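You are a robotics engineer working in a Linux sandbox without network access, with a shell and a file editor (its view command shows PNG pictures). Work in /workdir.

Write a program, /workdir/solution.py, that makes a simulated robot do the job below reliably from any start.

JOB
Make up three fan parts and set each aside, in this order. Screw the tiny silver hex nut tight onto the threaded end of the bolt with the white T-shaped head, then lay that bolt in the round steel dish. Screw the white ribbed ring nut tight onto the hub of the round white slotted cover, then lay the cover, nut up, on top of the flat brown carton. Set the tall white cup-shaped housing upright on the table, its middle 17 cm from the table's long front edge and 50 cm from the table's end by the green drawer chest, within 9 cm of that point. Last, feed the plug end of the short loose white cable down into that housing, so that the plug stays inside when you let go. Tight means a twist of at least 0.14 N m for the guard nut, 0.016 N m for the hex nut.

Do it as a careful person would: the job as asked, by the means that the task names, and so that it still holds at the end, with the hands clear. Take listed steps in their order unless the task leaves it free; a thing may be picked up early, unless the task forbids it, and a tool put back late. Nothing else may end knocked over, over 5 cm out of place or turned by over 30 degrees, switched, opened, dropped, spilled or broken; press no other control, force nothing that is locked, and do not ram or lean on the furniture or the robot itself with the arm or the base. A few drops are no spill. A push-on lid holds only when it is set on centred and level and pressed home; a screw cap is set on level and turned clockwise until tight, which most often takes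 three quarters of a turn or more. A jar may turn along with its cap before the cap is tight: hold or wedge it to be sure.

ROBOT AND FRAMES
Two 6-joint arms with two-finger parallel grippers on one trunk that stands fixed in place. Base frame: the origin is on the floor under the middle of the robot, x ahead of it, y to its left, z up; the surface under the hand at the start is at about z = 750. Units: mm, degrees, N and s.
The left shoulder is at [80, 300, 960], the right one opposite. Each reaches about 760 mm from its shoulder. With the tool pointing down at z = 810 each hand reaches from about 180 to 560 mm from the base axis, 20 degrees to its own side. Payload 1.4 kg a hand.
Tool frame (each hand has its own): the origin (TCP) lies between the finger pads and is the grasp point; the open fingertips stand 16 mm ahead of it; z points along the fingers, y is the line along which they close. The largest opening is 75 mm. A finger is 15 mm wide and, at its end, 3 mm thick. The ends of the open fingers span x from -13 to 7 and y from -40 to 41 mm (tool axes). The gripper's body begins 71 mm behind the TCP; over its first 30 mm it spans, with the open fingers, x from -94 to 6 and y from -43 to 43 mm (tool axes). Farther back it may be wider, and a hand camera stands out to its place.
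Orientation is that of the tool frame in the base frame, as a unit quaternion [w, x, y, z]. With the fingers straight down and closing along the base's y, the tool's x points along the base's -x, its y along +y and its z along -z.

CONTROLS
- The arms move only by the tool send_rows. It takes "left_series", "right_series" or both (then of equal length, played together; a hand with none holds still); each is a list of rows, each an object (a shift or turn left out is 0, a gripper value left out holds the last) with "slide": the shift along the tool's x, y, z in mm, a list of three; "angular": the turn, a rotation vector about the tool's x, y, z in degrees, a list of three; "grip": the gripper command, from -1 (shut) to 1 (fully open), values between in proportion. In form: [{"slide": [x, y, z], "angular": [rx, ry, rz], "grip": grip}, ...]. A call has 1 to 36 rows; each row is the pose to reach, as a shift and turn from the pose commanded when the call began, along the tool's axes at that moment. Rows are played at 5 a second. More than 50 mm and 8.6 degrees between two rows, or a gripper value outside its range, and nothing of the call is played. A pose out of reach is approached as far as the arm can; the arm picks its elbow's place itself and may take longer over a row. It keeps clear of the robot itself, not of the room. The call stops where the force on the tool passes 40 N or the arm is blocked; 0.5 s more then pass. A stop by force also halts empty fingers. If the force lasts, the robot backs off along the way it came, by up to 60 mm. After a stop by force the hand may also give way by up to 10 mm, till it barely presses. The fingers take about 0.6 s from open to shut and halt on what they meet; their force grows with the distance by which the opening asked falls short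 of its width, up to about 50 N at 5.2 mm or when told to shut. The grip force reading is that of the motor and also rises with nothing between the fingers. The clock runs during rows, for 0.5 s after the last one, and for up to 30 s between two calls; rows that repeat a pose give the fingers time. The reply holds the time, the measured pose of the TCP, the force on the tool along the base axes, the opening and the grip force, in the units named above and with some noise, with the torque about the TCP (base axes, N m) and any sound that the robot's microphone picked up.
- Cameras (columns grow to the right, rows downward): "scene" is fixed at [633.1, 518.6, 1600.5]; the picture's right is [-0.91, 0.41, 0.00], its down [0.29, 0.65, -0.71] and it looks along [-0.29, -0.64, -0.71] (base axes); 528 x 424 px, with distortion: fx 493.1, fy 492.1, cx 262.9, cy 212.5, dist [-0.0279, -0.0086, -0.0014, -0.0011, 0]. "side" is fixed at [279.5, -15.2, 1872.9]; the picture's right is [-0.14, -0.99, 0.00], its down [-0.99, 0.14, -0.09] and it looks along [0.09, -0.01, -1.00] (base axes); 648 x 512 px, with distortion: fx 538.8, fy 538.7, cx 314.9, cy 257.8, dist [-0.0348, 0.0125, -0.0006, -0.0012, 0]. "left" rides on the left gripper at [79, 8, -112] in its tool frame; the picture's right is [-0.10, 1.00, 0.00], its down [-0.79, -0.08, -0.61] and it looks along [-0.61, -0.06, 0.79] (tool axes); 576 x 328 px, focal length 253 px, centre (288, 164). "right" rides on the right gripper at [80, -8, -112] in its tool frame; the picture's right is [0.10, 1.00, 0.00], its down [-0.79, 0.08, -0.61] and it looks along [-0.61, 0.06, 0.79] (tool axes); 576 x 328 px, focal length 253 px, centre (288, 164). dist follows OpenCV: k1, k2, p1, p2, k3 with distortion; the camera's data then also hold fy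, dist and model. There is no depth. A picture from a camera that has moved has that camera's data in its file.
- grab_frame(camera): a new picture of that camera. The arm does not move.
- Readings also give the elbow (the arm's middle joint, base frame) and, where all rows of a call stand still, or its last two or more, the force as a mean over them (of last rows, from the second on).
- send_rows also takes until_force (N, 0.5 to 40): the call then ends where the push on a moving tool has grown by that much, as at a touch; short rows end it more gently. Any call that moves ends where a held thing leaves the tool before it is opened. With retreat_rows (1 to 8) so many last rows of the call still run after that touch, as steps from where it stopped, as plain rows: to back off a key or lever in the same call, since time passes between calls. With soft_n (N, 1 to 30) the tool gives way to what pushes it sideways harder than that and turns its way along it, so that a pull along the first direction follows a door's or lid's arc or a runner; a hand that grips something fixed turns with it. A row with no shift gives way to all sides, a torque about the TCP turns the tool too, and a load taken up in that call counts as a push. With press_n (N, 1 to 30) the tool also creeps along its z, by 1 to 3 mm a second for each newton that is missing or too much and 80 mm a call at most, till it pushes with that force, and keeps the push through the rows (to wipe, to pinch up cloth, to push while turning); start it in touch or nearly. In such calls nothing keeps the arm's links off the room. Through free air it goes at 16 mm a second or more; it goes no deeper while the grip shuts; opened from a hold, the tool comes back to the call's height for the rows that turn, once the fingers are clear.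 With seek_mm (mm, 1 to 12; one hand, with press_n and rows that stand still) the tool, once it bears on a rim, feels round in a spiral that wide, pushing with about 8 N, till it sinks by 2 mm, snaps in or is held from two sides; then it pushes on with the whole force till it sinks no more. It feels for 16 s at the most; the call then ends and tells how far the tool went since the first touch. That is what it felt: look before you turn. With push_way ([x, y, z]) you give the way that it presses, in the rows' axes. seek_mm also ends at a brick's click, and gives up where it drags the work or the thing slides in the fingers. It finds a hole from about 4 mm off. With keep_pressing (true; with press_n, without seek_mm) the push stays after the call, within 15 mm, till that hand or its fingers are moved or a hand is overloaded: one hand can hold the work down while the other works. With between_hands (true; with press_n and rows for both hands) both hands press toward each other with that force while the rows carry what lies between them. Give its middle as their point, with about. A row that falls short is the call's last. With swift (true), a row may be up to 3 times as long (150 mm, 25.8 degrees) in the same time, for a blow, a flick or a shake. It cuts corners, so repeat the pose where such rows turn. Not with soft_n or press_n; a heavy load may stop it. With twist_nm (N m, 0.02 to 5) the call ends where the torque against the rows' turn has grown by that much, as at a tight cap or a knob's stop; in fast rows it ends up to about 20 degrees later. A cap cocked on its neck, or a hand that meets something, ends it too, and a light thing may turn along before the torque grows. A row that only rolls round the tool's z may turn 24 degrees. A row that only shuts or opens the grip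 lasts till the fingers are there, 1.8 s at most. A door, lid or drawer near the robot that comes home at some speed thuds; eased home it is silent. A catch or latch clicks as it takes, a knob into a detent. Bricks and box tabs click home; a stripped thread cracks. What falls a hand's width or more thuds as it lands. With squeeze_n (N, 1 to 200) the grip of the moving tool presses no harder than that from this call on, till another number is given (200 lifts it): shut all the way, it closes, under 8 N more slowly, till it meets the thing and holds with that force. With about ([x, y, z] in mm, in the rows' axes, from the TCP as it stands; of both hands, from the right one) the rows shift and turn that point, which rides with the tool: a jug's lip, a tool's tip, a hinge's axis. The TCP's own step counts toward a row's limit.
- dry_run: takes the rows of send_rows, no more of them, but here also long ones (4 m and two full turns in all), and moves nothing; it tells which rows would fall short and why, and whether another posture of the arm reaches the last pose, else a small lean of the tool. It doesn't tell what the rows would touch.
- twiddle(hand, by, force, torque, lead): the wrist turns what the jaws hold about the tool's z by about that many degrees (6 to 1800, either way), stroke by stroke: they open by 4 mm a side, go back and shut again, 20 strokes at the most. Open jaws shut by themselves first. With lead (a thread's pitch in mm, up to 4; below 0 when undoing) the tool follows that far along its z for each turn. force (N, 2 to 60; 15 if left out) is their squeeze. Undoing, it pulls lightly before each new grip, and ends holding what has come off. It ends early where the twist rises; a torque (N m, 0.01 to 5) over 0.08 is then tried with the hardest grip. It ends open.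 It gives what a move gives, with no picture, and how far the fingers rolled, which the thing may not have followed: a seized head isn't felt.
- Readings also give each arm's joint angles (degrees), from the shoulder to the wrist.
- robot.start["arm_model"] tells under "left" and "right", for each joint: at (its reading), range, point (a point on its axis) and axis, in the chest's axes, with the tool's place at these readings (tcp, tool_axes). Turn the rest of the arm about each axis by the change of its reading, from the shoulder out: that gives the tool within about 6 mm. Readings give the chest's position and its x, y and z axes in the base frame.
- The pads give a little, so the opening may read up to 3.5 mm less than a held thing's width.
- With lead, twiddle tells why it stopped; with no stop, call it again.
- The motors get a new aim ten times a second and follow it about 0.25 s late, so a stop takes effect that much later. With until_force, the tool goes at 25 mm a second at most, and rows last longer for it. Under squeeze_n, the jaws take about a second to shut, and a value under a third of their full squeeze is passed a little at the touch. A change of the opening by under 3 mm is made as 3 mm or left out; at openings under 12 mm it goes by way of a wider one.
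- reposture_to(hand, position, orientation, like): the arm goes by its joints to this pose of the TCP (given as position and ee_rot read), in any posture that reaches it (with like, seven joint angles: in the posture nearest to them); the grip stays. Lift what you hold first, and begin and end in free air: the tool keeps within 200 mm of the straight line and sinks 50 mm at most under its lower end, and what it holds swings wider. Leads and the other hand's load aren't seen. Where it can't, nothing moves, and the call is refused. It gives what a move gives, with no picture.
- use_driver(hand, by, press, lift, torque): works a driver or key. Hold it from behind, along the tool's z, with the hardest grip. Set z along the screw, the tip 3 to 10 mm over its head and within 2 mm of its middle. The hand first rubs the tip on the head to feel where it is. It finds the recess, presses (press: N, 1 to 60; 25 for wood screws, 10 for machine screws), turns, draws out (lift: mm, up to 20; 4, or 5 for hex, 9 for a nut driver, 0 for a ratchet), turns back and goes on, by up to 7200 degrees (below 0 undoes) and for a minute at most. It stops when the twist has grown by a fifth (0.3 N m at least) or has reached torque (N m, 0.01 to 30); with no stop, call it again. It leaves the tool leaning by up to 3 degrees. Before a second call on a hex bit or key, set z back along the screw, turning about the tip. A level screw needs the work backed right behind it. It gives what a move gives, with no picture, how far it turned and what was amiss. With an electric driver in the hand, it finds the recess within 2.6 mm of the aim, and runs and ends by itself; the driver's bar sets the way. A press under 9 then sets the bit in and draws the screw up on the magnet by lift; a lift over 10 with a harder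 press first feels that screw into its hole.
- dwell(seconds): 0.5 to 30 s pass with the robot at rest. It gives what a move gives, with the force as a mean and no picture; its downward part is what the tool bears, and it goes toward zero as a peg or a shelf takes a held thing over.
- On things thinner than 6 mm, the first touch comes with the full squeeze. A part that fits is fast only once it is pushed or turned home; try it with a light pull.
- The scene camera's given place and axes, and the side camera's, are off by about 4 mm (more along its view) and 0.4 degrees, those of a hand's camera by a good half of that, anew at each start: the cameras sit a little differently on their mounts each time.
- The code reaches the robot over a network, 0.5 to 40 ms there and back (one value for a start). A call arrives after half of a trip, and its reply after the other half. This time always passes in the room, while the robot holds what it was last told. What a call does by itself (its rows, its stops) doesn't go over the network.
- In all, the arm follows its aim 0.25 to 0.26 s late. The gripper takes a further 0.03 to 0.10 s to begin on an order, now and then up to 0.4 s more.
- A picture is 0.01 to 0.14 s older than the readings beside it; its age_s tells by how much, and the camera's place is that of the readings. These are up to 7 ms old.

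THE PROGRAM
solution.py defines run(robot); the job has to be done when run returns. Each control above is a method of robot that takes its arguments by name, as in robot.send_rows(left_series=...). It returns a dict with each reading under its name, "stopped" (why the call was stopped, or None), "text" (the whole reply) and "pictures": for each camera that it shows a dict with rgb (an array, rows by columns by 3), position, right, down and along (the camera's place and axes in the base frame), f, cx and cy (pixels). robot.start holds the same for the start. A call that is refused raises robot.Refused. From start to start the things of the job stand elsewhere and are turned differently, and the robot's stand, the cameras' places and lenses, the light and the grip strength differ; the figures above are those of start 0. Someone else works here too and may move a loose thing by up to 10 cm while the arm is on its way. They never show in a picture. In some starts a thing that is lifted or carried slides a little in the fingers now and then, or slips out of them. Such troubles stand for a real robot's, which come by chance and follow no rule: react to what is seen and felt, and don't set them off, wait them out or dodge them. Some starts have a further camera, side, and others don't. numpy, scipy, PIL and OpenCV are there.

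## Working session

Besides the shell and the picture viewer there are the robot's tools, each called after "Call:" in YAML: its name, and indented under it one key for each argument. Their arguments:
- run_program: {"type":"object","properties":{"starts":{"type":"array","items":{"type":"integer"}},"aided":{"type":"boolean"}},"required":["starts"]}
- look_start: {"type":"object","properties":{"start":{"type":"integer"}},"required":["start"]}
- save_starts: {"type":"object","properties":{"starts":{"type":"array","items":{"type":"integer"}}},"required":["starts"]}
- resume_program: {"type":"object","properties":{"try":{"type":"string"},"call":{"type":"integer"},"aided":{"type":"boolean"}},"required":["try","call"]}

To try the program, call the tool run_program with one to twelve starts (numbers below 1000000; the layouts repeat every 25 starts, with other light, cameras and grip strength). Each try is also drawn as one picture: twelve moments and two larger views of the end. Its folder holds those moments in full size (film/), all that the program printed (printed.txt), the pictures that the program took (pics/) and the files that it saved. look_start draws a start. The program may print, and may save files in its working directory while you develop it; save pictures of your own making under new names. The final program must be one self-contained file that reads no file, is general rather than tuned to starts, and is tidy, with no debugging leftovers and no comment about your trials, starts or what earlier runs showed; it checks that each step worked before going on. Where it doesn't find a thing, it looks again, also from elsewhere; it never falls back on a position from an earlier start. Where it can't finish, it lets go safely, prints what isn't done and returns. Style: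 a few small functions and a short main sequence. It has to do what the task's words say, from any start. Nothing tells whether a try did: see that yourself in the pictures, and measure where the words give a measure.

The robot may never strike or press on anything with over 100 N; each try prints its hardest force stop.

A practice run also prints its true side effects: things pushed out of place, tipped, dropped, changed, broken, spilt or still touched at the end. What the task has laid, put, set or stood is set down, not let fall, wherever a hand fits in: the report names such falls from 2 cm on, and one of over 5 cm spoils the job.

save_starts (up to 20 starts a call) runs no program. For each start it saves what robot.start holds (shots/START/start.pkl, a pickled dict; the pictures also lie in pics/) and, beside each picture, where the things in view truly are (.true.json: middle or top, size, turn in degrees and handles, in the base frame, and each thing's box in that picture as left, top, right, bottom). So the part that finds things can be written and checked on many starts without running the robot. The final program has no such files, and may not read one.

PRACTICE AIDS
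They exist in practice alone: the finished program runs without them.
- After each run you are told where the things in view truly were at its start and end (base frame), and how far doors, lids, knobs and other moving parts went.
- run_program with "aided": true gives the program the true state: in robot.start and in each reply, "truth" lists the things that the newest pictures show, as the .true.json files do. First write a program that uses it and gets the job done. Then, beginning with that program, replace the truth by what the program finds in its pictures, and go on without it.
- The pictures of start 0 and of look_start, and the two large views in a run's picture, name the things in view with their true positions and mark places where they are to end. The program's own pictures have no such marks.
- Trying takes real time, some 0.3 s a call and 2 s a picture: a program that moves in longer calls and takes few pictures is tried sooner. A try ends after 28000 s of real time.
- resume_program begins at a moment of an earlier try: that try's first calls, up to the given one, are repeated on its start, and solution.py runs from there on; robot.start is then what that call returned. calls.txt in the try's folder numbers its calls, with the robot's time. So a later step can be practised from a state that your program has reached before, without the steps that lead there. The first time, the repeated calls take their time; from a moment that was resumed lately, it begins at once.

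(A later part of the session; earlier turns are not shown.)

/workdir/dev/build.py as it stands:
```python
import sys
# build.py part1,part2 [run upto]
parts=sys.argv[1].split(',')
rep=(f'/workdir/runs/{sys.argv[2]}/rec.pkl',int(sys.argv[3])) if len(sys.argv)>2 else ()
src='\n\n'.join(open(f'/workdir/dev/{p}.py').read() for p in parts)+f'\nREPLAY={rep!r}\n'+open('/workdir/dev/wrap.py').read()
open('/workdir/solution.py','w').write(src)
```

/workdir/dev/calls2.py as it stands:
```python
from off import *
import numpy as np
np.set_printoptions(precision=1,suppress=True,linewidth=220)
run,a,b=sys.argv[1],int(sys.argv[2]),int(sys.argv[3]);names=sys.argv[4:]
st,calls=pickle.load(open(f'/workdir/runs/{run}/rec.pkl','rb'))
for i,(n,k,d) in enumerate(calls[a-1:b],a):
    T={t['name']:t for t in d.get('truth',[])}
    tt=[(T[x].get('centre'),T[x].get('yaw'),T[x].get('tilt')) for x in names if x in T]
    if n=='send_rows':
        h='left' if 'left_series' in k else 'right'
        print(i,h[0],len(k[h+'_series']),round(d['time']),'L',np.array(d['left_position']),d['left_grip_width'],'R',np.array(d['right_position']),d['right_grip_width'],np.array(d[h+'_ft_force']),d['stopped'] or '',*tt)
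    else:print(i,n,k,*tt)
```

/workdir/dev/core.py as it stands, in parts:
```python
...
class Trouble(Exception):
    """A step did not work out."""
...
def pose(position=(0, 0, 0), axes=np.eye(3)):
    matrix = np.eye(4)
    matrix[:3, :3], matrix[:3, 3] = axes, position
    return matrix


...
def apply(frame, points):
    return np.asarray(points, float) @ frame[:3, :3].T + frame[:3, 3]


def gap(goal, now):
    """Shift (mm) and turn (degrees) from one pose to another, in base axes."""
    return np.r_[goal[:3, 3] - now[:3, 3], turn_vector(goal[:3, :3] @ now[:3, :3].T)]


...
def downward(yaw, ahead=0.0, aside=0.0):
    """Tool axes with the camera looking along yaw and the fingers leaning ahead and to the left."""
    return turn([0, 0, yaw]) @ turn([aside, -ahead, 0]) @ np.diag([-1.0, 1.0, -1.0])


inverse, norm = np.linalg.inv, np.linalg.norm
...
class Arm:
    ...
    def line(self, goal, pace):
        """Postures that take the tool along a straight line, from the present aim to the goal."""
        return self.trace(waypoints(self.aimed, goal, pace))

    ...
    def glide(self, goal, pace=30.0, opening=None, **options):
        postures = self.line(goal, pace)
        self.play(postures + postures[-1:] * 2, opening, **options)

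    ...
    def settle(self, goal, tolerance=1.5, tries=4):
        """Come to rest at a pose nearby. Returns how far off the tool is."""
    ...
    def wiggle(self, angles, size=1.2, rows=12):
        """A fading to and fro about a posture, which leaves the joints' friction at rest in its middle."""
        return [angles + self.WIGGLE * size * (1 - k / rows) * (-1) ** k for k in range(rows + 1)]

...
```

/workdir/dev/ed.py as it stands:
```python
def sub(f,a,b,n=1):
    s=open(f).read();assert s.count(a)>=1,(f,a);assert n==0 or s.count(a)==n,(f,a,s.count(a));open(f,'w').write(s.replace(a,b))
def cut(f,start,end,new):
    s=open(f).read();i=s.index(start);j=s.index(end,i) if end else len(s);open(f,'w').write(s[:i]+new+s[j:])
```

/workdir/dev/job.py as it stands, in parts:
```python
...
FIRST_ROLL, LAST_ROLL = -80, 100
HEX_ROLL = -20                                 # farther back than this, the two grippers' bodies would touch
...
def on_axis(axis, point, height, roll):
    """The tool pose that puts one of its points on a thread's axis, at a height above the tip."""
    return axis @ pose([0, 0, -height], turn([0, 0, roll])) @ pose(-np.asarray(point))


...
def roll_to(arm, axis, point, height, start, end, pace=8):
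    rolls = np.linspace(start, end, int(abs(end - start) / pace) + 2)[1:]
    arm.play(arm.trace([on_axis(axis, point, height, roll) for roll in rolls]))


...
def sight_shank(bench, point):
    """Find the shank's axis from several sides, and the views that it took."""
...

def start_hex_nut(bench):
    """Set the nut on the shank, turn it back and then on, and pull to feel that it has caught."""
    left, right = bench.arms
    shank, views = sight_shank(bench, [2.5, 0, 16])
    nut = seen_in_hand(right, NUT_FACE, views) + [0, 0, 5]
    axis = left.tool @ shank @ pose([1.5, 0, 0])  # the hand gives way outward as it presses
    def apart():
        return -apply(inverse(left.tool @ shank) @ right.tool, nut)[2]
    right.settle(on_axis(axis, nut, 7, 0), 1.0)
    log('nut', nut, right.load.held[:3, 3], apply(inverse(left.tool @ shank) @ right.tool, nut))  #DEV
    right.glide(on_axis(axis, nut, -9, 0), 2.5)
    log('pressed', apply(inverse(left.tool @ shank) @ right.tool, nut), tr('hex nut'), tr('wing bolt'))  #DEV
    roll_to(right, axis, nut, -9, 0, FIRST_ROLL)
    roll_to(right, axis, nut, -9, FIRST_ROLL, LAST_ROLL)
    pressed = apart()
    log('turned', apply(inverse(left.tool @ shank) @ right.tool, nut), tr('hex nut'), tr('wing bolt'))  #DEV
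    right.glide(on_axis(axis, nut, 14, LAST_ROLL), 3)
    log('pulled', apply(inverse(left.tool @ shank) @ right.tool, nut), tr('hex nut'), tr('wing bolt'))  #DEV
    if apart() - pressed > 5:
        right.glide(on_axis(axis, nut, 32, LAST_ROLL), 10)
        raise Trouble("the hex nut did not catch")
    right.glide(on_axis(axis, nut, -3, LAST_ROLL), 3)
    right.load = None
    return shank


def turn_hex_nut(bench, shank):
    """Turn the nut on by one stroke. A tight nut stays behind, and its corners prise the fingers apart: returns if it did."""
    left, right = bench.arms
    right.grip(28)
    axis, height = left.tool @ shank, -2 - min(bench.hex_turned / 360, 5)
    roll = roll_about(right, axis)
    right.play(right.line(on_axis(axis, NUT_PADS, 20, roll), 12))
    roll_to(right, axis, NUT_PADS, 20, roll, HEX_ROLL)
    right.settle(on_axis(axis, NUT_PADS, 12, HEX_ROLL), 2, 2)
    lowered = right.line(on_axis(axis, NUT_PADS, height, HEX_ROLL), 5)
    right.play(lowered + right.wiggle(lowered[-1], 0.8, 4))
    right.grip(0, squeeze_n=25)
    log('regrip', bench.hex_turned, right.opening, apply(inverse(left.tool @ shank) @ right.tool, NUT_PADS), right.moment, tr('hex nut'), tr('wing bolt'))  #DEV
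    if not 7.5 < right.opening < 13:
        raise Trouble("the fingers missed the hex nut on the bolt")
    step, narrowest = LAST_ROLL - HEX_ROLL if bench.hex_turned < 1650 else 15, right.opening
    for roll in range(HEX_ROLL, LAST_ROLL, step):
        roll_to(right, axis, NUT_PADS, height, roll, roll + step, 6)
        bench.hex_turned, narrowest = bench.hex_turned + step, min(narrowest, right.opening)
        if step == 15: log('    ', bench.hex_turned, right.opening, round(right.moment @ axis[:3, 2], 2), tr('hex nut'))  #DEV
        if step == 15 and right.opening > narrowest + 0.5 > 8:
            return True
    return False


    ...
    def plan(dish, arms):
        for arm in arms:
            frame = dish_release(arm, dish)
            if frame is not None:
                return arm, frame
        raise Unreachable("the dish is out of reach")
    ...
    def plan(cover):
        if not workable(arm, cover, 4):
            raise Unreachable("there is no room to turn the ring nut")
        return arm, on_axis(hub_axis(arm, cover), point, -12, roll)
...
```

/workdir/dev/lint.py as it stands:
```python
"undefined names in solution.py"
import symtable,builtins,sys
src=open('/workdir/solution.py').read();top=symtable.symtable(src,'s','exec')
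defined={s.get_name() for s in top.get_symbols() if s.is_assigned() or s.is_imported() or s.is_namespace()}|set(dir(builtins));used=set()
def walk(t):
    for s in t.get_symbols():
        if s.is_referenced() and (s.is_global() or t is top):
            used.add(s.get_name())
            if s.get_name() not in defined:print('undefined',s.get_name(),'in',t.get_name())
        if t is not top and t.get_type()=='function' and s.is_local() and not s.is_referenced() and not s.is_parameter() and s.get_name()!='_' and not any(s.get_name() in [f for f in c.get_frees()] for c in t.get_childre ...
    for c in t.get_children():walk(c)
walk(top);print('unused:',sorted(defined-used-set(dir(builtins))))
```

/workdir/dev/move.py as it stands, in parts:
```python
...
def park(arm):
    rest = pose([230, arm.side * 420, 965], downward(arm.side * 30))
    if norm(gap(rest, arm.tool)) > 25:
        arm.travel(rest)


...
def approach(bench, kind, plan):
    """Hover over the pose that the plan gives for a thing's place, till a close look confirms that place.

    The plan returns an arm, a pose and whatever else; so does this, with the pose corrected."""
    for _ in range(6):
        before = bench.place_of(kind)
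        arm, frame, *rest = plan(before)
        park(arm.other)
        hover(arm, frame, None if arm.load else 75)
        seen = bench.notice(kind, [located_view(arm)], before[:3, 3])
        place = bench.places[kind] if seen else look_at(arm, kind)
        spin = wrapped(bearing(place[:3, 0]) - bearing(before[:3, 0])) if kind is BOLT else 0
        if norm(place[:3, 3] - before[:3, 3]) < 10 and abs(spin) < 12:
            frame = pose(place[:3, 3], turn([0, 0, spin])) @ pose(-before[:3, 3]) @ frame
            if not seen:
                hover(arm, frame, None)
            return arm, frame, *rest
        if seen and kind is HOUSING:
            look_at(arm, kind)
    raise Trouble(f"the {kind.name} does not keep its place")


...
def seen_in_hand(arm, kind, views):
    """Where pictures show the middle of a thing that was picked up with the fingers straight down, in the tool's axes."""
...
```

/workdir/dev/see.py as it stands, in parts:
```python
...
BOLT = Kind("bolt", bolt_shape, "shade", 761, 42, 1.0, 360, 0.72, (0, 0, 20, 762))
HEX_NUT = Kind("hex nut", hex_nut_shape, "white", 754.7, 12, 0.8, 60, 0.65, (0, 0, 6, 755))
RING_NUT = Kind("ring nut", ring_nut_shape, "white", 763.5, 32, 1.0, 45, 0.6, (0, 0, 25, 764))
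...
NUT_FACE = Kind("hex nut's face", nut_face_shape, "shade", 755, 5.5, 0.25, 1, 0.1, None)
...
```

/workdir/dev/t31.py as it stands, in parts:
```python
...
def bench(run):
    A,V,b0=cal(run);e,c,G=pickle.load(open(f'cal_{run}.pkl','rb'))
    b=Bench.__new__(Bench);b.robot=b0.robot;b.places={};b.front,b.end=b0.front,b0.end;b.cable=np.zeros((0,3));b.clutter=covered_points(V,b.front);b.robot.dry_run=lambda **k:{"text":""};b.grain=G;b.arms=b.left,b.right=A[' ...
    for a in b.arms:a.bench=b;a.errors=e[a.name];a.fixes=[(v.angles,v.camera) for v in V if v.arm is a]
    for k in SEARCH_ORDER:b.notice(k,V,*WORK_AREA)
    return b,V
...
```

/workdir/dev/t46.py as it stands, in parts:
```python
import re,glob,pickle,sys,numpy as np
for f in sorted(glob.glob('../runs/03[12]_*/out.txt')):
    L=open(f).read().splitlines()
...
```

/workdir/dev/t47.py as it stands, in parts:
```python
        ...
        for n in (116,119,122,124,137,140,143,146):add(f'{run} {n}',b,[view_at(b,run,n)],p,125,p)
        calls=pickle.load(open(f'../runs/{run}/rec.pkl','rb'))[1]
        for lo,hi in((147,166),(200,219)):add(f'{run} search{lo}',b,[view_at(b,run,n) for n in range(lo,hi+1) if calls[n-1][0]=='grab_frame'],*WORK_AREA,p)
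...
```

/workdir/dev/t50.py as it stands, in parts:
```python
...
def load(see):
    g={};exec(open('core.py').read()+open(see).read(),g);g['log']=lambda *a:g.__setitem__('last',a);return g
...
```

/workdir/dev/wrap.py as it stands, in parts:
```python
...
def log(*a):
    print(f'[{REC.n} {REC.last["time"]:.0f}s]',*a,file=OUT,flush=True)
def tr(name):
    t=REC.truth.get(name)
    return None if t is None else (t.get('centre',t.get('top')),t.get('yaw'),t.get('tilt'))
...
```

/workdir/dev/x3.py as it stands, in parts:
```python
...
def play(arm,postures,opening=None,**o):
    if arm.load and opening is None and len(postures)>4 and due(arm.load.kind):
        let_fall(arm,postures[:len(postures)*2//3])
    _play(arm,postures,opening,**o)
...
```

```bash
cd /workdir/dev; python3 pics.py 034_start163:116,119,122,124 zoom=1.1 cols=2 crop=0,0,576,260; python3 calls2.py 034_start163 96 100 "wing bolt"
```

```text
96 l 30 222 L [ 308.2 -130.8  888.4] 31.9 R [ 232.9 -426.   966.6] 10.8 [ 0.8 -0.5  3.6]  ([322.0, -138.0, 887.0], 29.0, 16)
97 l 9 225 L [ 305.5 -128.3  882.1] 31.9 R [ 232.8 -426.   966.5] 10.8 [ 0.3 -3.1 -3.7]  ([317.0, -136.0, 879.0], 28.0, 17)
98 l 4 226 L [ 306.1 -128.4  884.1] 45.9 R [ 232.7 -426.   966.5] 10.8 [ 0.  -1.6 -2. ]  ([344.0, -133.0, 763.0], 15.0, 70)
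99 l 5 228 L [ 306.2 -128.3  884.1] 0.0 R [ 232.8 -425.9  966.5] 10.8 [ 0.3 -1.7 -1.9]  ([344.0, -133.0, 763.0], 15.0, 70)
100 l 5 230 L [ 306.2 -128.3  884.2] 21.9 R [ 232.8 -425.8  966.5] 9.7 [-0.7 -0.5 -1.2]  ([344.0, -133.0, 763.0], 15.0, 70)
```

View /workdir/v/a.png

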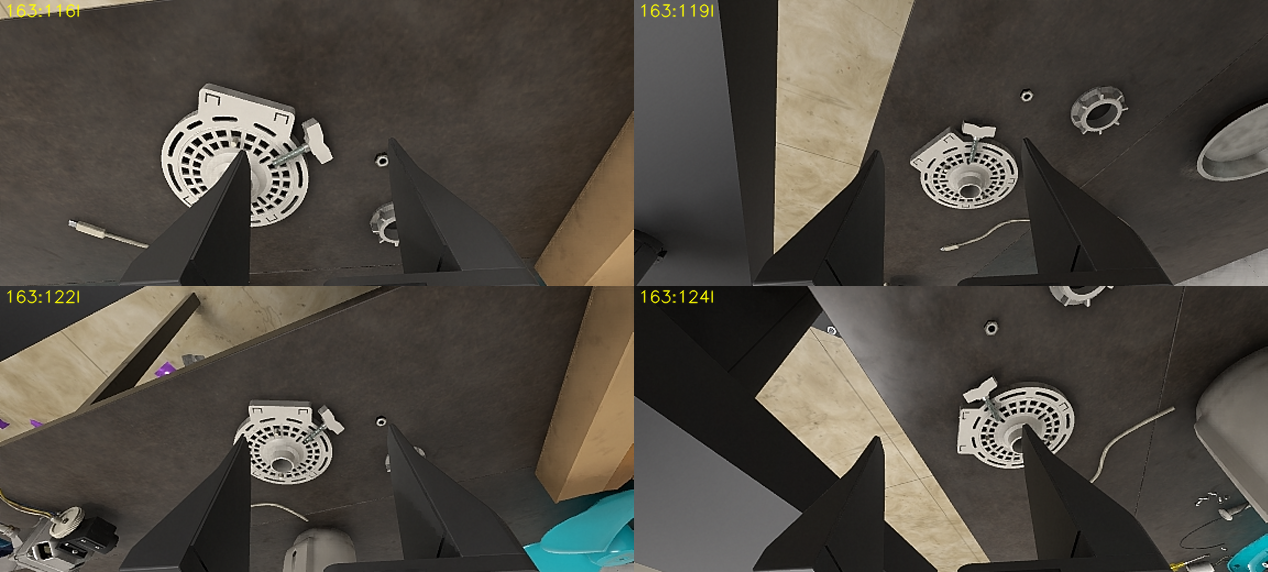

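```bash
cd /workdir/dev; python3 calls2.py 034_start156 470 477 "front cover" "guard nut" | cut -c1-260; grep -H "left the tool" ../runs/0[23]*/out.txt | grep -v rehearsed | cut -c1-170; grep -H "holding cover" ../runs/0[23]*/out.txt | sed 's/..\/runs\///; s/\/out.txt//' | awk '{printf "%s %s | ", $1,$NF}'
```

```text
470 r 14 1056 L [229.7 419.8 967.1] 51.9 R [ 467.  -259.3  800.3] 71.6 [-2.9 -0.3  0.5]  ([466.0, -266.0, 765.0], -118.0, 0) ([468.0, -261.0, 778.0], -142.0, 0)
471 r 14 1060 L [229.5 419.8 967. ] 51.9 R [ 466.6 -260.3  797.2] 71.6 [ 2.6  0.5 -2.6]  ([466.0, -266.0, 765.0], -118.0, 0) ([468.0, -261.0, 778.0], -142.0, 0)
472 r 6 1061 L [229.5 419.8 967. ] 51.9 R [ 469.5 -259.3  793.2] 71.6 [ 0.4 -0.7  2. ]  ([466.0, -266.0, 765.0], -118.0, 0) ([468.0, -261.0, 778.0], -142.0, 0)
473 r 5 1063 L [229.4 419.8 967. ] 51.9 R [ 469.5 -259.4  792.9] 43.5 [-1.2 -0.2  2.3]  ([466.0, -264.0, 765.0], -118.0, 0) ([469.0, -259.0, 778.0], -142.0, 0)
474 r 8 1065 L [229.4 419.8 967. ] 51.9 R [ 464.3 -260.4  844.4] 43.5 [-0.1 -0.4 -3.1]  ([459.0, -264.0, 817.0], -118.0, 2) ([462.0, -260.0, 829.0], -142.0, 2)
475 r 18 1067 L [229.7 419.7 966.9] 51.9 R [ 514.3 -171.4  875.8] 0.0 [0.5 0.4 0.7] stopped in row 6 (right hand): the held thing left the tool; the commanded pose is now the measured one ([512.0, -222.0, 765.0], -112.0, 0) ([513.0, -217.0, 778.0], -136.0, 0)
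476 r 5 1069 L [229.6 419.7 966.9] 51.9 R [ 514.3 -171.5  875.7] 22.0 [ 0.3 -0.2  0.5]  ([512.0, -222.0, 765.0], -112.0, 0) ([513.0, -217.0, 778.0], -136.0, 0)
477 r 7 1071 L [229.6 419.7 966.9] 51.9 R [ 490.7 -175.3  915.1] 22.0 [4.7 0.3 0.1]  ([512.0, -222.0, 765.0], -112.0, 0) ([513.0, -217.0, 778.0], -136.0, 0)
../runs/027_start6/out.txt:[86 177s] TROUBLE lay_cover_on_carton stopped in row 8 (right hand): the held thing left the tool; the commanded pose is now the measured one
../runs/030_start103/out.txt:[362 812s] TROUBLE lay_cover_on_carton stopped in row 7 (left hand): the held thing left the tool; the commanded pose is now the measured one
../runs/031_start146/out.txt:[276 655s] TROUBLE fit_ring_nut stopped in row 6 (right hand): the held thing left the tool; the commanded pose is now the measured one
../runs/031_start146/out.txt:[410 905s] TROUBLE lay_cover_on_carton stopped in row 7 (right hand): the held thing left the tool; the commanded pose is now the measured on
../runs/032_start131/out.txt:[327 764s] TROUBLE fit_hex_nut stopped in row 3 (right hand): the held thing left the tool; the commanded pose is now the measured one
../runs/032_start148/out.txt:[368 835s] TROUBLE lay_cover_on_carton stopped in row 7 (left hand): the held thing left the tool; the commanded pose is now the measured one
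../runs/034_start152/out.txt:[108 252s] TROUBLE fit_hex_nut Trouble('stopped in row 8 (right hand): the held thing left the tool; the commanded pose is now the measured o
../runs/034_start154/out.txt:[114 249s] TROUBLE fit_hex_nut Trouble('stopped in row 2 (right hand): the held thing left the tool; the commanded pose is now the measured o
../runs/034_start156/out.txt:[475 1067s] TROUBLE lay_cover_on_carton Trouble('stopped in row 6 (right hand): the held thing left the tool; the commanded pose is now the m
023_start12:[86 26.2 | 023_start12:[196 44.5 | 023_start2:[170 45.5 | 024_start5:[84 25.4 | 024_start7:[84 25.5 | 024_start9:[84 22.0 | 025_start10:[94 0.0 | 025_start10:[111 0.0 | 025_start3:[84 26.2 | 025_start9:[85 26.4 | 027_start10:[101 25.4 | 027_start22:[96 26.2 | 027_start3:[85 26.2 | 027_start6:[85 25.1 | 027_start6:[106 0.0 | 027_start7:[90 25.5 | 027_start9:[84 21.1 | 028_start108:[376 44.2 | 028_start113:[350 44.8 | 028_start116:[368 45.2 | 029_start101:[367 45.9 | 029_start117:[365 44.9 | 029_start120:[374 43.6 | 029_start122:[384 44.8 | 029_start124:[373 45.8 | 030_start103:[361 44.9 | 030_start103:[380 45.2 | 030_start106:[396 45.4 | 030_start107:[363 45.1 | 030_start118:[342 45.4 | 030_start119:[446 45.6 | 030_start136:[364 45.6 | 030_start142:[362 45.5 | 031_start125:[366 44.9 | 031_start129:[352 43.8 | 031_start130:[273 25.3 | 031_start130:[388 44.2 | 031_start134:[387 45.2 | 031_start135:[354 45.5 | 031_start146:[274 26.1 | 031_start146:[293 26.1 | 031_start146:[408 43.7 | 031_start146:[430 45.2 | 032_start126:[400 45.8 | 032_start131:[525 44.1 | 032_start133:[411 44.3 | 032_start133:[527 0.0 | 032_start133:[557 0.0 | 032_start133:[575 44.1 | 032_start139:[372 44.2 | 032_start140:[345 44.5 | 032_start148:[367 43.7 | 032_start148:[387 43.7 | 034_start153:[435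 45.6 | 034_start155:[381 43.9 | 034_start156:[473 43.5 | 034_start156:[497 44.8 | 034_start157:[391 44.1 | 034_start164:[404 44.5 | 
```

```bash
cd /workdir/dev; cat > e_13.py <<'EOF'
from ed import *
cut('job.py','def start_hex_nut(bench):','def turn_hex_nut(','''def start_hex_nut(bench):
    """Press the nut on the shank's tip, turn it on, and pull to feel that it has caught. Returns the shank's axis."""
    left, right = bench.arms
    for inward in (1.8, 3.5, 0):  # the hand gives way outward as it presses
        shank, views = sight_shank(bench, [2.5, 0, 16])
        nut = seen_in_hand(right, NUT_FACE, views) + [0, 0, 5]
        axis = left.tool @ shank @ pose([inward, 0, 0])
        right.settle(on_axis(axis, nut, 7, HEX_ROLL), 1.0)
        def st(t): log(t, apply(inverse(left.tool @ shank) @ right.tool, nut), right.opening, tr('hex nut'), tr('wing bolt'))  #DEV
        log('nut', nut, right.load.held[:3, 3], apply(inverse(left.tool @ shank) @ right.tool, nut))  #DEV
        lowered = right.line(on_axis(axis, nut, -9, HEX_ROLL), 2.5)
        right.play(lowered + right.wiggle(lowered[-1], 0.7, 6))
        st('pressed')  #DEV
        roll_to(right, axis, nut, -9, HEX_ROLL, LAST_ROLL, 6)
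        pressed = inverse(left.tool @ shank) @ right.tool
        st('turned')  #DEV
        right.glide(on_axis(axis, nut, 14, LAST_ROLL), 3)
        st('pulled')  #DEV
        if gap(pressed, inverse(left.tool @ shank) @ right.tool)[2] < 5:
            right.glide(on_axis(axis, nut, -3, LAST_ROLL), 3)
            right.load = None
            return shank
        log('did not catch')  #DEV
        right.glide(on_axis(axis, nut, 32, LAST_ROLL), 10)
    raise Trouble("the hex nut did not catch")


''')
sub('see.py','754.7, 12, 0.8, 60, 0.65,','754.7, 12, 0.8, 60, 0.79,')
sub('move.py','''    rest = pose([230, arm.side * 420, 965], downward(arm.side * 30))
''','''    """Draw an arm back and aside; what it holds stays over the table."""
    x, y = (max(arm.bench.front + 60, 230), 350) if arm.load else (230, 420)
    rest = pose([x, arm.side * y, 965], downward(arm.side * 30))
''')
sub('move.py','''        arm, frame, *rest = plan(before)
''','''        arm, frame, *rest = plan(before)
''')
EOF
python3 e_13.py; python3 build.py core,see,move,job; python3 lint.py; grep -n "loose = \|bench.finds" job.py move.py
```

```text
unused local grip in play
unused local errors in cameras
unused local along in centre_line
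unused local k in call
unused: ['layout', 'os', 'time', 'zlib']
job.py:118:    loose = not bench.hex_turned and bench.finds(HEX_NUT)
job.py:293:    if not bench.ring_turned and bench.finds(RING_NUT):
```

Call:
run_program:
  starts: [152,154,158,159,160,161,162,165]
  aided: true

```text
start 152: the program ran to its end; ended at 1801 s after 781 calls; force stops 0; side effects: none; picture: runs/035_start152/film.png
truly, at the start (base frame, mm): wing bolt middle [360.0, 41.0, 755.0], turned 0.0 degrees; steel screw dish top [620.0, 0.0, 751.0], turned -90.0 degrees; front cover middle [346.0, -174.0, 765.0], turned -155.0 degrees; flat carton middle [400.0, 190.0, 775.0], turned 0.0 degrees; motor cowl middle [596.0, -222.0, 831.0], turned -150.0 degrees; table's front leaf top [360.0, -30.0, 750.0], turned -90.0 degrees; cable plug middle [455.0, -260.0, 753.0], turned 102.0 degrees; white cable middle [387.0, -238.0, 754.0]; pliers middle [351.0, 362.0, 758.0], turned 0.0 degrees; insulating tape middle [540.0, 310.0, 759.0], turned -90.0 degrees; crank wheel middle [359.0, -532.0, 785.0], turned to 0.0 degrees (shut 0.0, open 360.0); hex nut middle [360.0, -70.0, 753.0], turned -90.0 degrees; paint brush middle [610.0, 405.0, 757.0], turned 7.0 degrees; guard nut middle [440.0, -50.0, 757.0], turned -90.0 degrees; fan motor middle [363.0, -573.0, 789.0], turned -90.0 degrees; swing knob middle [667.0, -489.0, 758.0], turned -113.0 degrees
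truly, at the end (base frame, mm): wing bolt middle [618.0, -3.0, 757.0], turned 59.0 degrees; steel screw dish top [620.0, 0.0, 751.0], turned -90.0 degrees; front cover middle [380.0, 189.0, 814.0], turned 146.0 degrees; flat carton middle [400.0, 190.0, 775.0], turned 0.0 degrees; motor cowl middle [424.0, 3.0, 831.0], turned -110.0 degrees; table's front leaf top [360.0, -30.0, 750.0], turned -90.0 degrees; cable plug middle [448.0, -268.0, 754.0], turned 81.0 degrees; crank wheel middle [359.0, -532.0, 785.0], turned to 0.0 degrees (shut 0.0, open 360.0); pliers middle [351.0, 362.0, 758.0], turned 0.0 degrees; fan motor middle [363.0, -573.0, 789.0], turned -90.0 degrees; white motor lead middle [330.0, -604.0, 762.0]; yellow motor lead middle [328.0, -603.0, 758.0]; white cable middle [396.0, -235.0, 762.0]; guard nut middle [385.0, 186.0, 827.0], turned 146.0 degrees; motor shaft middle [400.0, -684.0, 789.0], turned to -0.1 degrees (shut 0.0, open 360.0); insulating tape middle [540.0, 310.0, 759.0], turned -90.0 degrees
truly, parts that move: crank wheel turns from 0 (shut) to 360 (open) degrees: 0 at the start, 0 to 0 on the way, 0 at the end; motor shaft turns from 0 (shut) to 360 (open) degrees: -0.1 at the start, -0.1 to -0.1 on the way, -0.1 at the end
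fit_hex_nut: the fingers missed the hex nut
fit_hex_nut: stopped in row 3 (right hand): the held thing left the tool; the commanded pose is now the measured one
feed_cable: the housing is no longer where it was
feed_cable: the plug is not to be seen below the hand
feed_cable: the cable is not to be found
feed_cable: the cable is not to be found
feed_cable: the cable is not to be found
feed_cable: the cable is not to be found
Not done: feed the plug into the housing

start 154: the program ran to its end; ended at 1106 s after 498 calls; force stops 0; side effects: none; picture: runs/035_start154/film.png
truly, at the start (base frame, mm): wing bolt middle [310.0, 41.0, 755.0], turned 0.0 degrees; steel screw dish top [570.0, 0.0, 751.0], turned -90.0 degrees; front cover middle [351.0, -208.0, 765.0], turned 89.0 degrees; flat carton middle [350.0, 190.0, 775.0], turned 0.0 degrees; motor cowl middle [546.0, -222.0, 831.0], turned -150.0 degrees; table's front leaf top [310.0, -30.0, 750.0], turned -90.0 degrees; cable plug middle [335.0, -356.0, 753.0], turned 74.0 degrees; white cable middle [392.0, -280.0, 752.0]; insulating tape middle [490.0, 310.0, 759.0], turned -90.0 degrees; pliers middle [301.0, 362.0, 758.0], turned 0.0 degrees; paint brush middle [560.0, 405.0, 757.0], turned 7.0 degrees; plate screw middle [562.0, -440.0, 752.0], turned -55.0 degrees; plate screw middle [559.0, -449.0, 752.0], turned 171.0 degrees; crank wheel middle [309.0, -532.0, 785.0], turned to 0.0 degrees (shut 0.0, open 360.0); hex nut middle [310.0, -70.0, 753.0], turned -90.0 degrees; guard nut middle [390.0, -50.0, 757.0], turned -90.0 degrees
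truly, at the end (base frame, mm): wing bolt middle [562.0, 1.0, 758.0], turned 57.0 degrees; steel screw dish top [570.0, 0.0, 751.0], turned -90.0 degrees; front cover middle [301.0, 187.0, 813.0], turned 17.0 degrees; flat carton middle [350.0, 190.0, 775.0], turned 0.0 degrees; motor cowl middle [351.0, -57.0, 831.0], turned -153.0 degrees; table's front leaf top [310.0, -30.0, 750.0], turned -90.0 degrees; cable plug middle [346.0, -44.0, 773.0], turned 127.0 degrees; crank wheel middle [309.0, -532.0, 785.0], turned to 0.0 degrees (shut 0.0, open 360.0); pliers middle [301.0, 362.0, 758.0], turned 0.0 degrees; fan motor middle [313.0, -573.0, 789.0], turned -90.0 degrees; white motor lead middle [280.0, -604.0, 762.0]; yellow motor lead middle [278.0, -603.0, 758.0]; guard nut middle [296.0, 186.0, 826.0], turned -112.0 degrees; red motor lead middle [288.0, -606.0, 758.0]; blue motor lead middle [280.0, -609.0, 754.0]; motor shaft middle [350.0, -684.0, 789.0], turned to -0.1 degrees (shut 0.0, open 360.0)
truly, parts that move: crank wheel turns from 0 (shut) to 360 (open) degrees: 0 at the start, 0 to 0 on the way, 0 at the end; motor shaft turns from 0 (shut) to 360 (open) degrees: -0.1 at the start, -0.1 to -0.1 on the way, -0.1 at the end
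The job is done.

start 158: the program ran to its end; ended at 1109 s after 484 calls; force stops 0; side effects: none; picture: runs/035_start158/film.png
truly, at the start (base frame, mm): wing bolt middle [410.0, 141.0, 755.0], turned 0.0 degrees; steel screw dish top [654.0, 30.0, 751.0], turned 180.0 degrees; front cover middle [439.0, -122.0, 765.0], turned -78.0 degrees; flat carton middle [406.0, 274.0, 775.0], turned 2.0 degrees; motor cowl middle [646.0, -122.0, 831.0], turned -150.0 degrees; table's front leaf top [410.0, 70.0, 750.0], turned -90.0 degrees; cable plug middle [301.0, -159.0, 753.0], turned -64.0 degrees; white cable middle [354.0, -242.0, 752.0]; crank wheel middle [409.0, -432.0, 785.0], turned to 0.0 degrees (shut 0.0, open 360.0); pliers middle [401.0, 462.0, 758.0], turned 0.0 degrees; fan motor middle [413.0, -473.0, 789.0], turned -90.0 degrees; white motor lead middle [380.0, -504.0, 762.0]; yellow motor lead middle [378.0, -503.0, 758.0]; red motor lead middle [388.0, -506.0, 758.0]; blue motor lead middle [380.0, -509.0, 754.0]; insulating tape middle [590.0, 410.0, 759.0], turned -90.0 degrees
truly, at the end (base frame, mm): wing bolt middle [648.0, 30.0, 758.0], turned 69.0 degrees; steel screw dish top [654.0, 30.0, 751.0], turned 180.0 degrees; front cover middle [394.0, 267.0, 813.0], turned -142.0 degrees; flat carton middle [406.0, 274.0, 775.0], turned 2.0 degrees; motor cowl middle [457.0, 41.0, 831.0], turned -132.0 degrees; table's front leaf top [410.0, 70.0, 750.0], turned -90.0 degrees; cable plug middle [462.0, 62.0, 773.0], turned 5.0 degrees; crank wheel middle [409.0, -432.0, 785.0], turned to 0.0 degrees (shut 0.0, open 360.0); white motor lead middle [380.0, -504.0, 762.0]; yellow motor lead middle [378.0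, -503.0, 758.0]; pliers middle [401.0, 462.0, 758.0], turned 0.0 degrees; red motor lead middle [388.0, -506.0, 758.0]; blue motor lead middle [380.0, -509.0, 754.0]; guard nut middle [398.0, 270.0, 826.0], turned 172.0 degrees; fan motor middle [413.0, -473.0, 789.0], turned -90.0 degrees; motor shaft middle [450.0, -584.0, 789.0], turned to -0.1 degrees (shut 0.0, open 360.0)
truly, parts that move: crank wheel turns from 0 (shut) to 360 (open) degrees: 0 at the start, 0 to 0 on the way, 0 at the end; motor shaft turns from 0 (shut) to 360 (open) degrees: -0.1 at the start, -0.1 to -0.1 on the way, -0.1 at the end
The job is done.

start 159: the program ran to its end; ended at 1086 s after 484 calls; force stops 0; side effects: none; picture: runs/035_start159/film.png
truly, at the start (base frame, mm): wing bolt middle [360.0, 91.0, 755.0], turned 0.0 degrees; steel screw dish top [620.0, 50.0, 751.0], turned -90.0 degrees; front cover middle [410.0, -181.0, 765.0], turned -1.0 degrees; flat carton middle [400.0, 240.0, 775.0], turned 0.0 degrees; motor cowl middle [596.0, -172.0, 831.0], turned -150.0 degrees; table's front leaf top [360.0, 20.0, 750.0], turned -90.0 degrees; cable plug middle [248.0, -369.0, 753.0], turned 72.0 degrees; pliers middle [351.0, 412.0, 758.0], turned 0.0 degrees; white cable middle [268.0, -273.0, 752.0]; insulating tape middle [540.0, 360.0, 759.0], turned -90.0 degrees; crank wheel middle [359.0, -482.0, 785.0], turned to 0.0 degrees (shut 0.0, open 360.0); fan motor middle [363.0, -523.0, 789.0], turned -90.0 degrees; white motor lead middle [330.0, -554.0, 762.0]; yellow motor lead middle [328.0, -553.0, 758.0]; red motor lead middle [338.0, -556.0, 758.0]; blue motor lead middle [330.0, -559.0, 754.0]
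truly, at the end (base frame, mm): wing bolt middle [615.0, 51.0, 758.0], turned 67.0 degrees; steel screw dish top [620.0, 50.0, 751.0], turned -90.0 degrees; front cover middle [399.0, 232.0, 814.0], turned -70.0 degrees; flat carton middle [400.0, 240.0, 775.0], turned 0.0 degrees; motor cowl middle [412.0, -8.0, 831.0], turned -125.0 degrees; table's front leaf top [360.0, 20.0, 750.0], turned -90.0 degrees; cable plug middle [417.0, -19.0, 772.0], turned -159.0 degrees; crank wheel middle [359.0, -482.0, 785.0], turned to 0.0 degrees (shut 0.0, open 360.0); pliers middle [351.0, 412.0, 758.0], turned 0.0 degrees; white motor lead middle [330.0, -554.0, 762.0]; yellow motor lead middle [328.0, -553.0, 758.0]; fan motor middle [363.0, -523.0, 789.0], turned -90.0 degrees; red motor lead middle [338.0, -556.0, 758.0]; blue motor lead middle [330.0, -559.0, 754.0]; guard nut middle [398.0, 237.0, 827.0], turned -59.0 degrees; motor shaft middle [400.0, -634.0, 789.0], turned to -0.1 degrees (shut 0.0, open 360.0)
truly, parts that move: crank wheel turns from 0 (shut) to 360 (open) degrees: 0 at the start, 0 to 0 on the way, 0 at the end; motor shaft turns from 0 (shut) to 360 (open) degrees: -0.1 at the start, -0.1 to -0.1 on the way, -0.1 at the end
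The job is done.

start 160: the program ran to its end; ended at 1042 s after 494 calls; force stops 0; side effects: none; picture: runs/035_start160/film.png
truly, at the start (base frame, mm): wing bolt middle [360.0, 41.0, 755.0], turned 0.0 degrees; steel screw dish top [620.0, 0.0, 751.0], turned -90.0 degrees; front cover middle [313.0, -215.0, 765.0], turned -103.0 degrees; flat carton middle [400.0, 190.0, 775.0], turned 0.0 degrees; motor cowl middle [596.0, -222.0, 831.0], turned -150.0 degrees; table's front leaf top [360.0, -30.0, 750.0], turned -90.0 degrees; cable plug middle [444.0, -388.0, 753.0], turned 104.0 degrees; white cable middle [410.0, -296.0, 752.0]; pliers middle [351.0, 362.0, 758.0], turned 0.0 degrees; insulating tape middle [540.0, 310.0, 759.0], turned -90.0 degrees; crank wheel middle [359.0, -532.0, 785.0], turned to 0.0 degrees (shut 0.0, open 360.0); hex nut middle [360.0, -70.0, 753.0], turned -90.0 degrees; paint brush middle [610.0, 405.0, 757.0], turned 7.0 degrees; guard nut middle [440.0, -50.0, 757.0], turned -90.0 degrees; fan motor middle [363.0, -573.0, 789.0], turned -90.0 degrees; white motor lead middle [330.0, -604.0, 762.0]
truly, at the end (base frame, mm): wing bolt middle [613.0, 0.0, 758.0], turned 62.0 degrees; steel screw dish top [620.0, 0.0, 751.0], turned -90.0 degrees; front cover middle [384.0, 190.0, 814.0], turned -173.0 degrees; flat carton middle [400.0, 190.0, 775.0], turned 0.0 degrees; motor cowl middle [409.0, -54.0, 831.0], turned -144.0 degrees; table's front leaf top [360.0, -30.0, 750.0], turned -90.0 degrees; cable plug middle [412.0, -62.0, 770.0], turned -163.0 degrees; pliers middle [351.0, 362.0, 758.0], turned 0.0 degrees; crank wheel middle [359.0, -532.0, 785.0], turned to 0.0 degrees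 (shut 0.0, open 360.0); fan motor middle [363.0, -573.0, 789.0], turned -90.0 degrees; white motor lead middle [330.0, -604.0, 762.0]; yellow motor lead middle [328.0, -603.0, 758.0]; red motor lead middle [338.0, -606.0, 758.0]; blue motor lead middle [330.0, -609.0, 754.0]; guard nut middle [389.0, 190.0, 827.0], turned -88.0 degrees; motor shaft middle [400.0, -684.0, 789.0], turned to -0.1 degrees (shut 0.0, open 360.0)
truly, parts that move: crank wheel turns from 0 (shut) to 360 (open) degrees: 0 at the start, 0 to 0 on the way, 0 at the end; motor shaft turns from 0 (shut) to 360 (open) degrees: -0.1 at the start, -0.1 to -0.1 on the way, -0.1 at the end
lay_cover_on_carton: right hand out of reach, approached as far as the arm can: row 1 (row 1: the arm would meet the robot's body; short by 4.0 mm and 0.0 degrees)
recover: right hand out of reach, approached as far as the arm can: row 1 (row 1: the arm would meet the robot's body; short by 11.0 mm and 0.0 degrees)
recover: right hand out of reach, approached as far as the arm can: row 1 (row 1: the arm would meet the robot's body; short by 10.0 mm and 0.0 degrees)
recover: right hand out of reach, approached as far as the arm can: row 1 (row 1: the arm would meet the robot's body; short by 10.0 mm and 0.0 degrees)
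The job is done.

start 161: the program ran to its end; ended at 1024 s after 459 calls; force stops 0; side effects: none; picture: runs/035_start161/film.png
truly, at the start (base frame, mm): wing bolt middle [360.0, 91.0, 755.0], turned 0.0 degrees; steel screw dish top [678.0, -16.0, 751.0], turned 4.0 degrees; front cover middle [388.0, -142.0, 765.0], turned -70.0 degrees; flat carton middle [400.0, 240.0, 775.0], turned 0.0 degrees; motor cowl middle [596.0, -172.0, 831.0], turned -150.0 degrees; table's front leaf top [360.0, 20.0, 750.0], turned -90.0 degrees; cable plug middle [430.0, -287.0, 753.0], turned 72.0 degrees; pliers middle [351.0, 412.0, 758.0], turned 0.0 degrees; white cable middle [488.0, -212.0, 752.0]; insulating tape middle [540.0, 360.0, 759.0], turned -90.0 degrees; crank wheel middle [359.0, -482.0, 785.0], turned to 0.0 degrees (shut 0.0, open 360.0); fan motor middle [363.0, -523.0, 789.0], turned -90.0 degrees; paint brush middle [610.0, 455.0, 757.0], turned 7.0 degrees; hex nut middle [360.0, -20.0, 753.0], turned -90.0 degrees; swing knob middle [667.0, -439.0, 758.0], turned -113.0 degrees; guard nut middle [440.0, 0.0, 757.0], turned -90.0 degrees
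truly, at the end (base frame, mm): wing bolt middle [675.0, -18.0, 758.0], turned 62.0 degrees; steel screw dish top [678.0, -16.0, 751.0], turned 3.0 degrees; front cover middle [388.0, 236.0, 814.0], turned -134.0 degrees; flat carton middle [400.0, 240.0, 775.0], turned 0.0 degrees; motor cowl middle [410.0, -12.0, 831.0], turned -159.0 degrees; table's front leaf top [360.0, 20.0, 750.0], turned -90.0 degrees; cable plug middle [401.0, 4.0, 774.0], turned 129.0 degrees; crank wheel middle [359.0, -482.0, 785.0], turned to 0.0 degrees (shut 0.0, open 360.0); pliers middle [351.0, 412.0, 758.0], turned 0.0 degrees; white motor lead middle [330.0, -554.0, 762.0]; fan motor middle [363.0, -523.0, 789.0], turned -90.0 degrees; yellow motor lead middle [328.0, -553.0, 758.0]; blue motor lead middle [330.0, -559.0, 754.0]; guard nut middle [392.0, 240.0, 827.0], turned -118.0 degrees; motor shaft middle [400.0, -634.0, 789.0], turned to -0.1 degrees (shut 0.0, open 360.0); insulating tape middle [540.0, 360.0, 759.0], turned -90.0 degrees
truly, parts that move: crank wheel turns from 0 (shut) to 360 (open) degrees: 0 at the start, 0 to 0 on the way, 0 at the end; motor shaft turns from 0 (shut) to 360 (open) degrees: -0.1 at the start, -0.1 to -0.1 on the way, -0.1 at the end
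The job is done.

start 162: the program ran to its end; ended at 1110 s after 493 calls; force stops 0; side effects: none; picture: runs/035_start162/film.png
truly, at the start (base frame, mm): wing bolt middle [410.0, -9.0, 755.0], turned 0.0 degrees; steel screw dish top [670.0, -50.0, 751.0], turned -90.0 degrees; front cover middle [482.0, -225.0, 765.0], turned 180.0 degrees; flat carton middle [450.0, 140.0, 775.0], turned 0.0 degrees; motor cowl middle [646.0, -272.0, 831.0], turned -150.0 degrees; table's front leaf top [410.0, -80.0, 750.0], turned -90.0 degrees; cable plug middle [385.0, -491.0, 753.0], turned 108.0 degrees; pliers middle [401.0, 312.0, 758.0], turned 0.0 degrees; white cable middle [344.0, -402.0, 752.0]; hex nut middle [410.0, -120.0, 753.0], turned -90.0 degrees; insulating tape middle [590.0, 260.0, 759.0], turned -90.0 degrees; guard nut middle [490.0, -100.0, 757.0], turned -90.0 degrees; crank wheel middle [409.0, -582.0, 785.0], turned to 0.0 degrees (shut 0.0, open 360.0); paint brush middle [660.0, 355.0, 757.0], turned 7.0 degrees; fan motor middle [413.0, -623.0, 789.0], turned -90.0 degrees; yellow motor lead middle [378.0, -653.0, 758.0]
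truly, at the end (base frame, mm): wing bolt middle [670.0, -49.0, 758.0], turned 63.0 degrees; steel screw dish top [670.0, -50.0, 751.0], turned -90.0 degrees; front cover middle [436.0, 146.0, 815.0], turned 97.0 degrees; flat carton middle [449.0, 142.0, 775.0], turned 0.0 degrees; motor cowl middle [451.0, -103.0, 831.0], turned -137.0 degrees; table's front leaf top [410.0, -80.0, 750.0], turned -90.0 degrees; cable plug middle [476.0, -123.0, 764.0], turned 165.0 degrees; pliers middle [401.0, 312.0, 758.0], turned 0.0 degrees; crank wheel middle [409.0, -582.0, 785.0], turned to 0.0 degrees (shut 0.0, open 360.0); white motor lead middle [380.0, -654.0, 762.0]; yellow motor lead middle [378.0, -653.0, 758.0]; fan motor middle [413.0, -623.0, 789.0], turned -90.0 degrees; blue motor lead middle [380.0, -659.0, 754.0]; guard nut middle [437.0, 141.0, 828.0], turned -101.0 degrees; white cable middle [414.0, -111.0, 824.0]; insulating tape middle [590.0, 260.0, 759.0], turned -90.0 degrees
truly, parts that move: crank wheel turns from 0 (shut) to 360 (open) degrees: 0 at the start, 0 to 0 on the way, 0 at the end
The job is done.

start 165: the program ran to its end; ended at 1139 s after 507 calls; force stops 0; side effects: none; picture: runs/035_start165/film.png
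truly, at the start (base frame, mm): wing bolt middle [410.0, 41.0, 755.0], turned 0.0 degrees; steel screw dish top [670.0, 0.0, 751.0], turned -90.0 degrees; front cover middle [439.0, -209.0, 765.0], turned -58.0 degrees; flat carton middle [450.0, 190.0, 775.0], turned 0.0 degrees; motor cowl middle [646.0, -222.0, 831.0], turned -150.0 degrees; table's front leaf top [410.0, -30.0, 750.0], turned -90.0 degrees; cable plug middle [393.0, -361.0, 753.0], turned 102.0 degrees; white cable middle [362.0, -268.0, 752.0]; pliers middle [401.0, 362.0, 758.0], turned 0.0 degrees; insulating tape middle [590.0, 310.0, 759.0], turned -90.0 degrees; crank wheel middle [409.0, -532.0, 785.0], turned to 0.0 degrees (shut 0.0, open 360.0); hex nut middle [410.0, -70.0, 753.0], turned -90.0 degrees; guard nut middle [490.0, -50.0, 757.0], turned -90.0 degrees; fan motor middle [413.0, -573.0, 789.0], turned -90.0 degrees; paint brush middle [660.0, 405.0, 757.0], turned 7.0 degrees; swing knob middle [717.0, -489.0, 758.0], turned -113.0 degrees
truly, at the end (base frame, mm): wing bolt middle [669.0, -1.0, 758.0], turned 65.0 degrees; steel screw dish top [670.0, 0.0, 751.0], turned -90.0 degrees; front cover middle [467.0, 175.0, 814.0], turned -136.0 degrees; flat carton middle [496.0, 183.0, 775.0], turned 0.0 degrees; motor cowl middle [450.0, -51.0, 831.0], turned -126.0 degrees; table's front leaf top [410.0, -30.0, 750.0], turned -90.0 degrees; cable plug middle [452.0, -61.0, 771.0], turned -170.0 degrees; pliers middle [401.0, 362.0, 758.0], turned 0.0 degrees; crank wheel middle [409.0, -532.0, 785.0], turned to 0.0 degrees (shut 0.0, open 360.0); fan motor middle [413.0, -573.0, 789.0], turned -90.0 degrees; guard nut middle [471.0, 179.0, 826.0], turned -172.0 degrees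; motor shaft middle [450.0, -684.0, 789.0], turned to -0.1 degrees (shut 0.0, open 360.0); white cable middle [409.0, -72.0, 853.0]; insulating tape middle [590.0, 310.0, 759.0], turned -90.0 degrees
truly, parts that move: crank wheel turns from 0 (shut) to 360 (open) degrees: 0 at the start, 0 to 0 on the way, 0 at the end; motor shaft turns from 0 (shut) to 360 (open) degrees: -0.1 at the start, -0.1 to -0.1 on the way, -0.1 at the end
The job is done.
```

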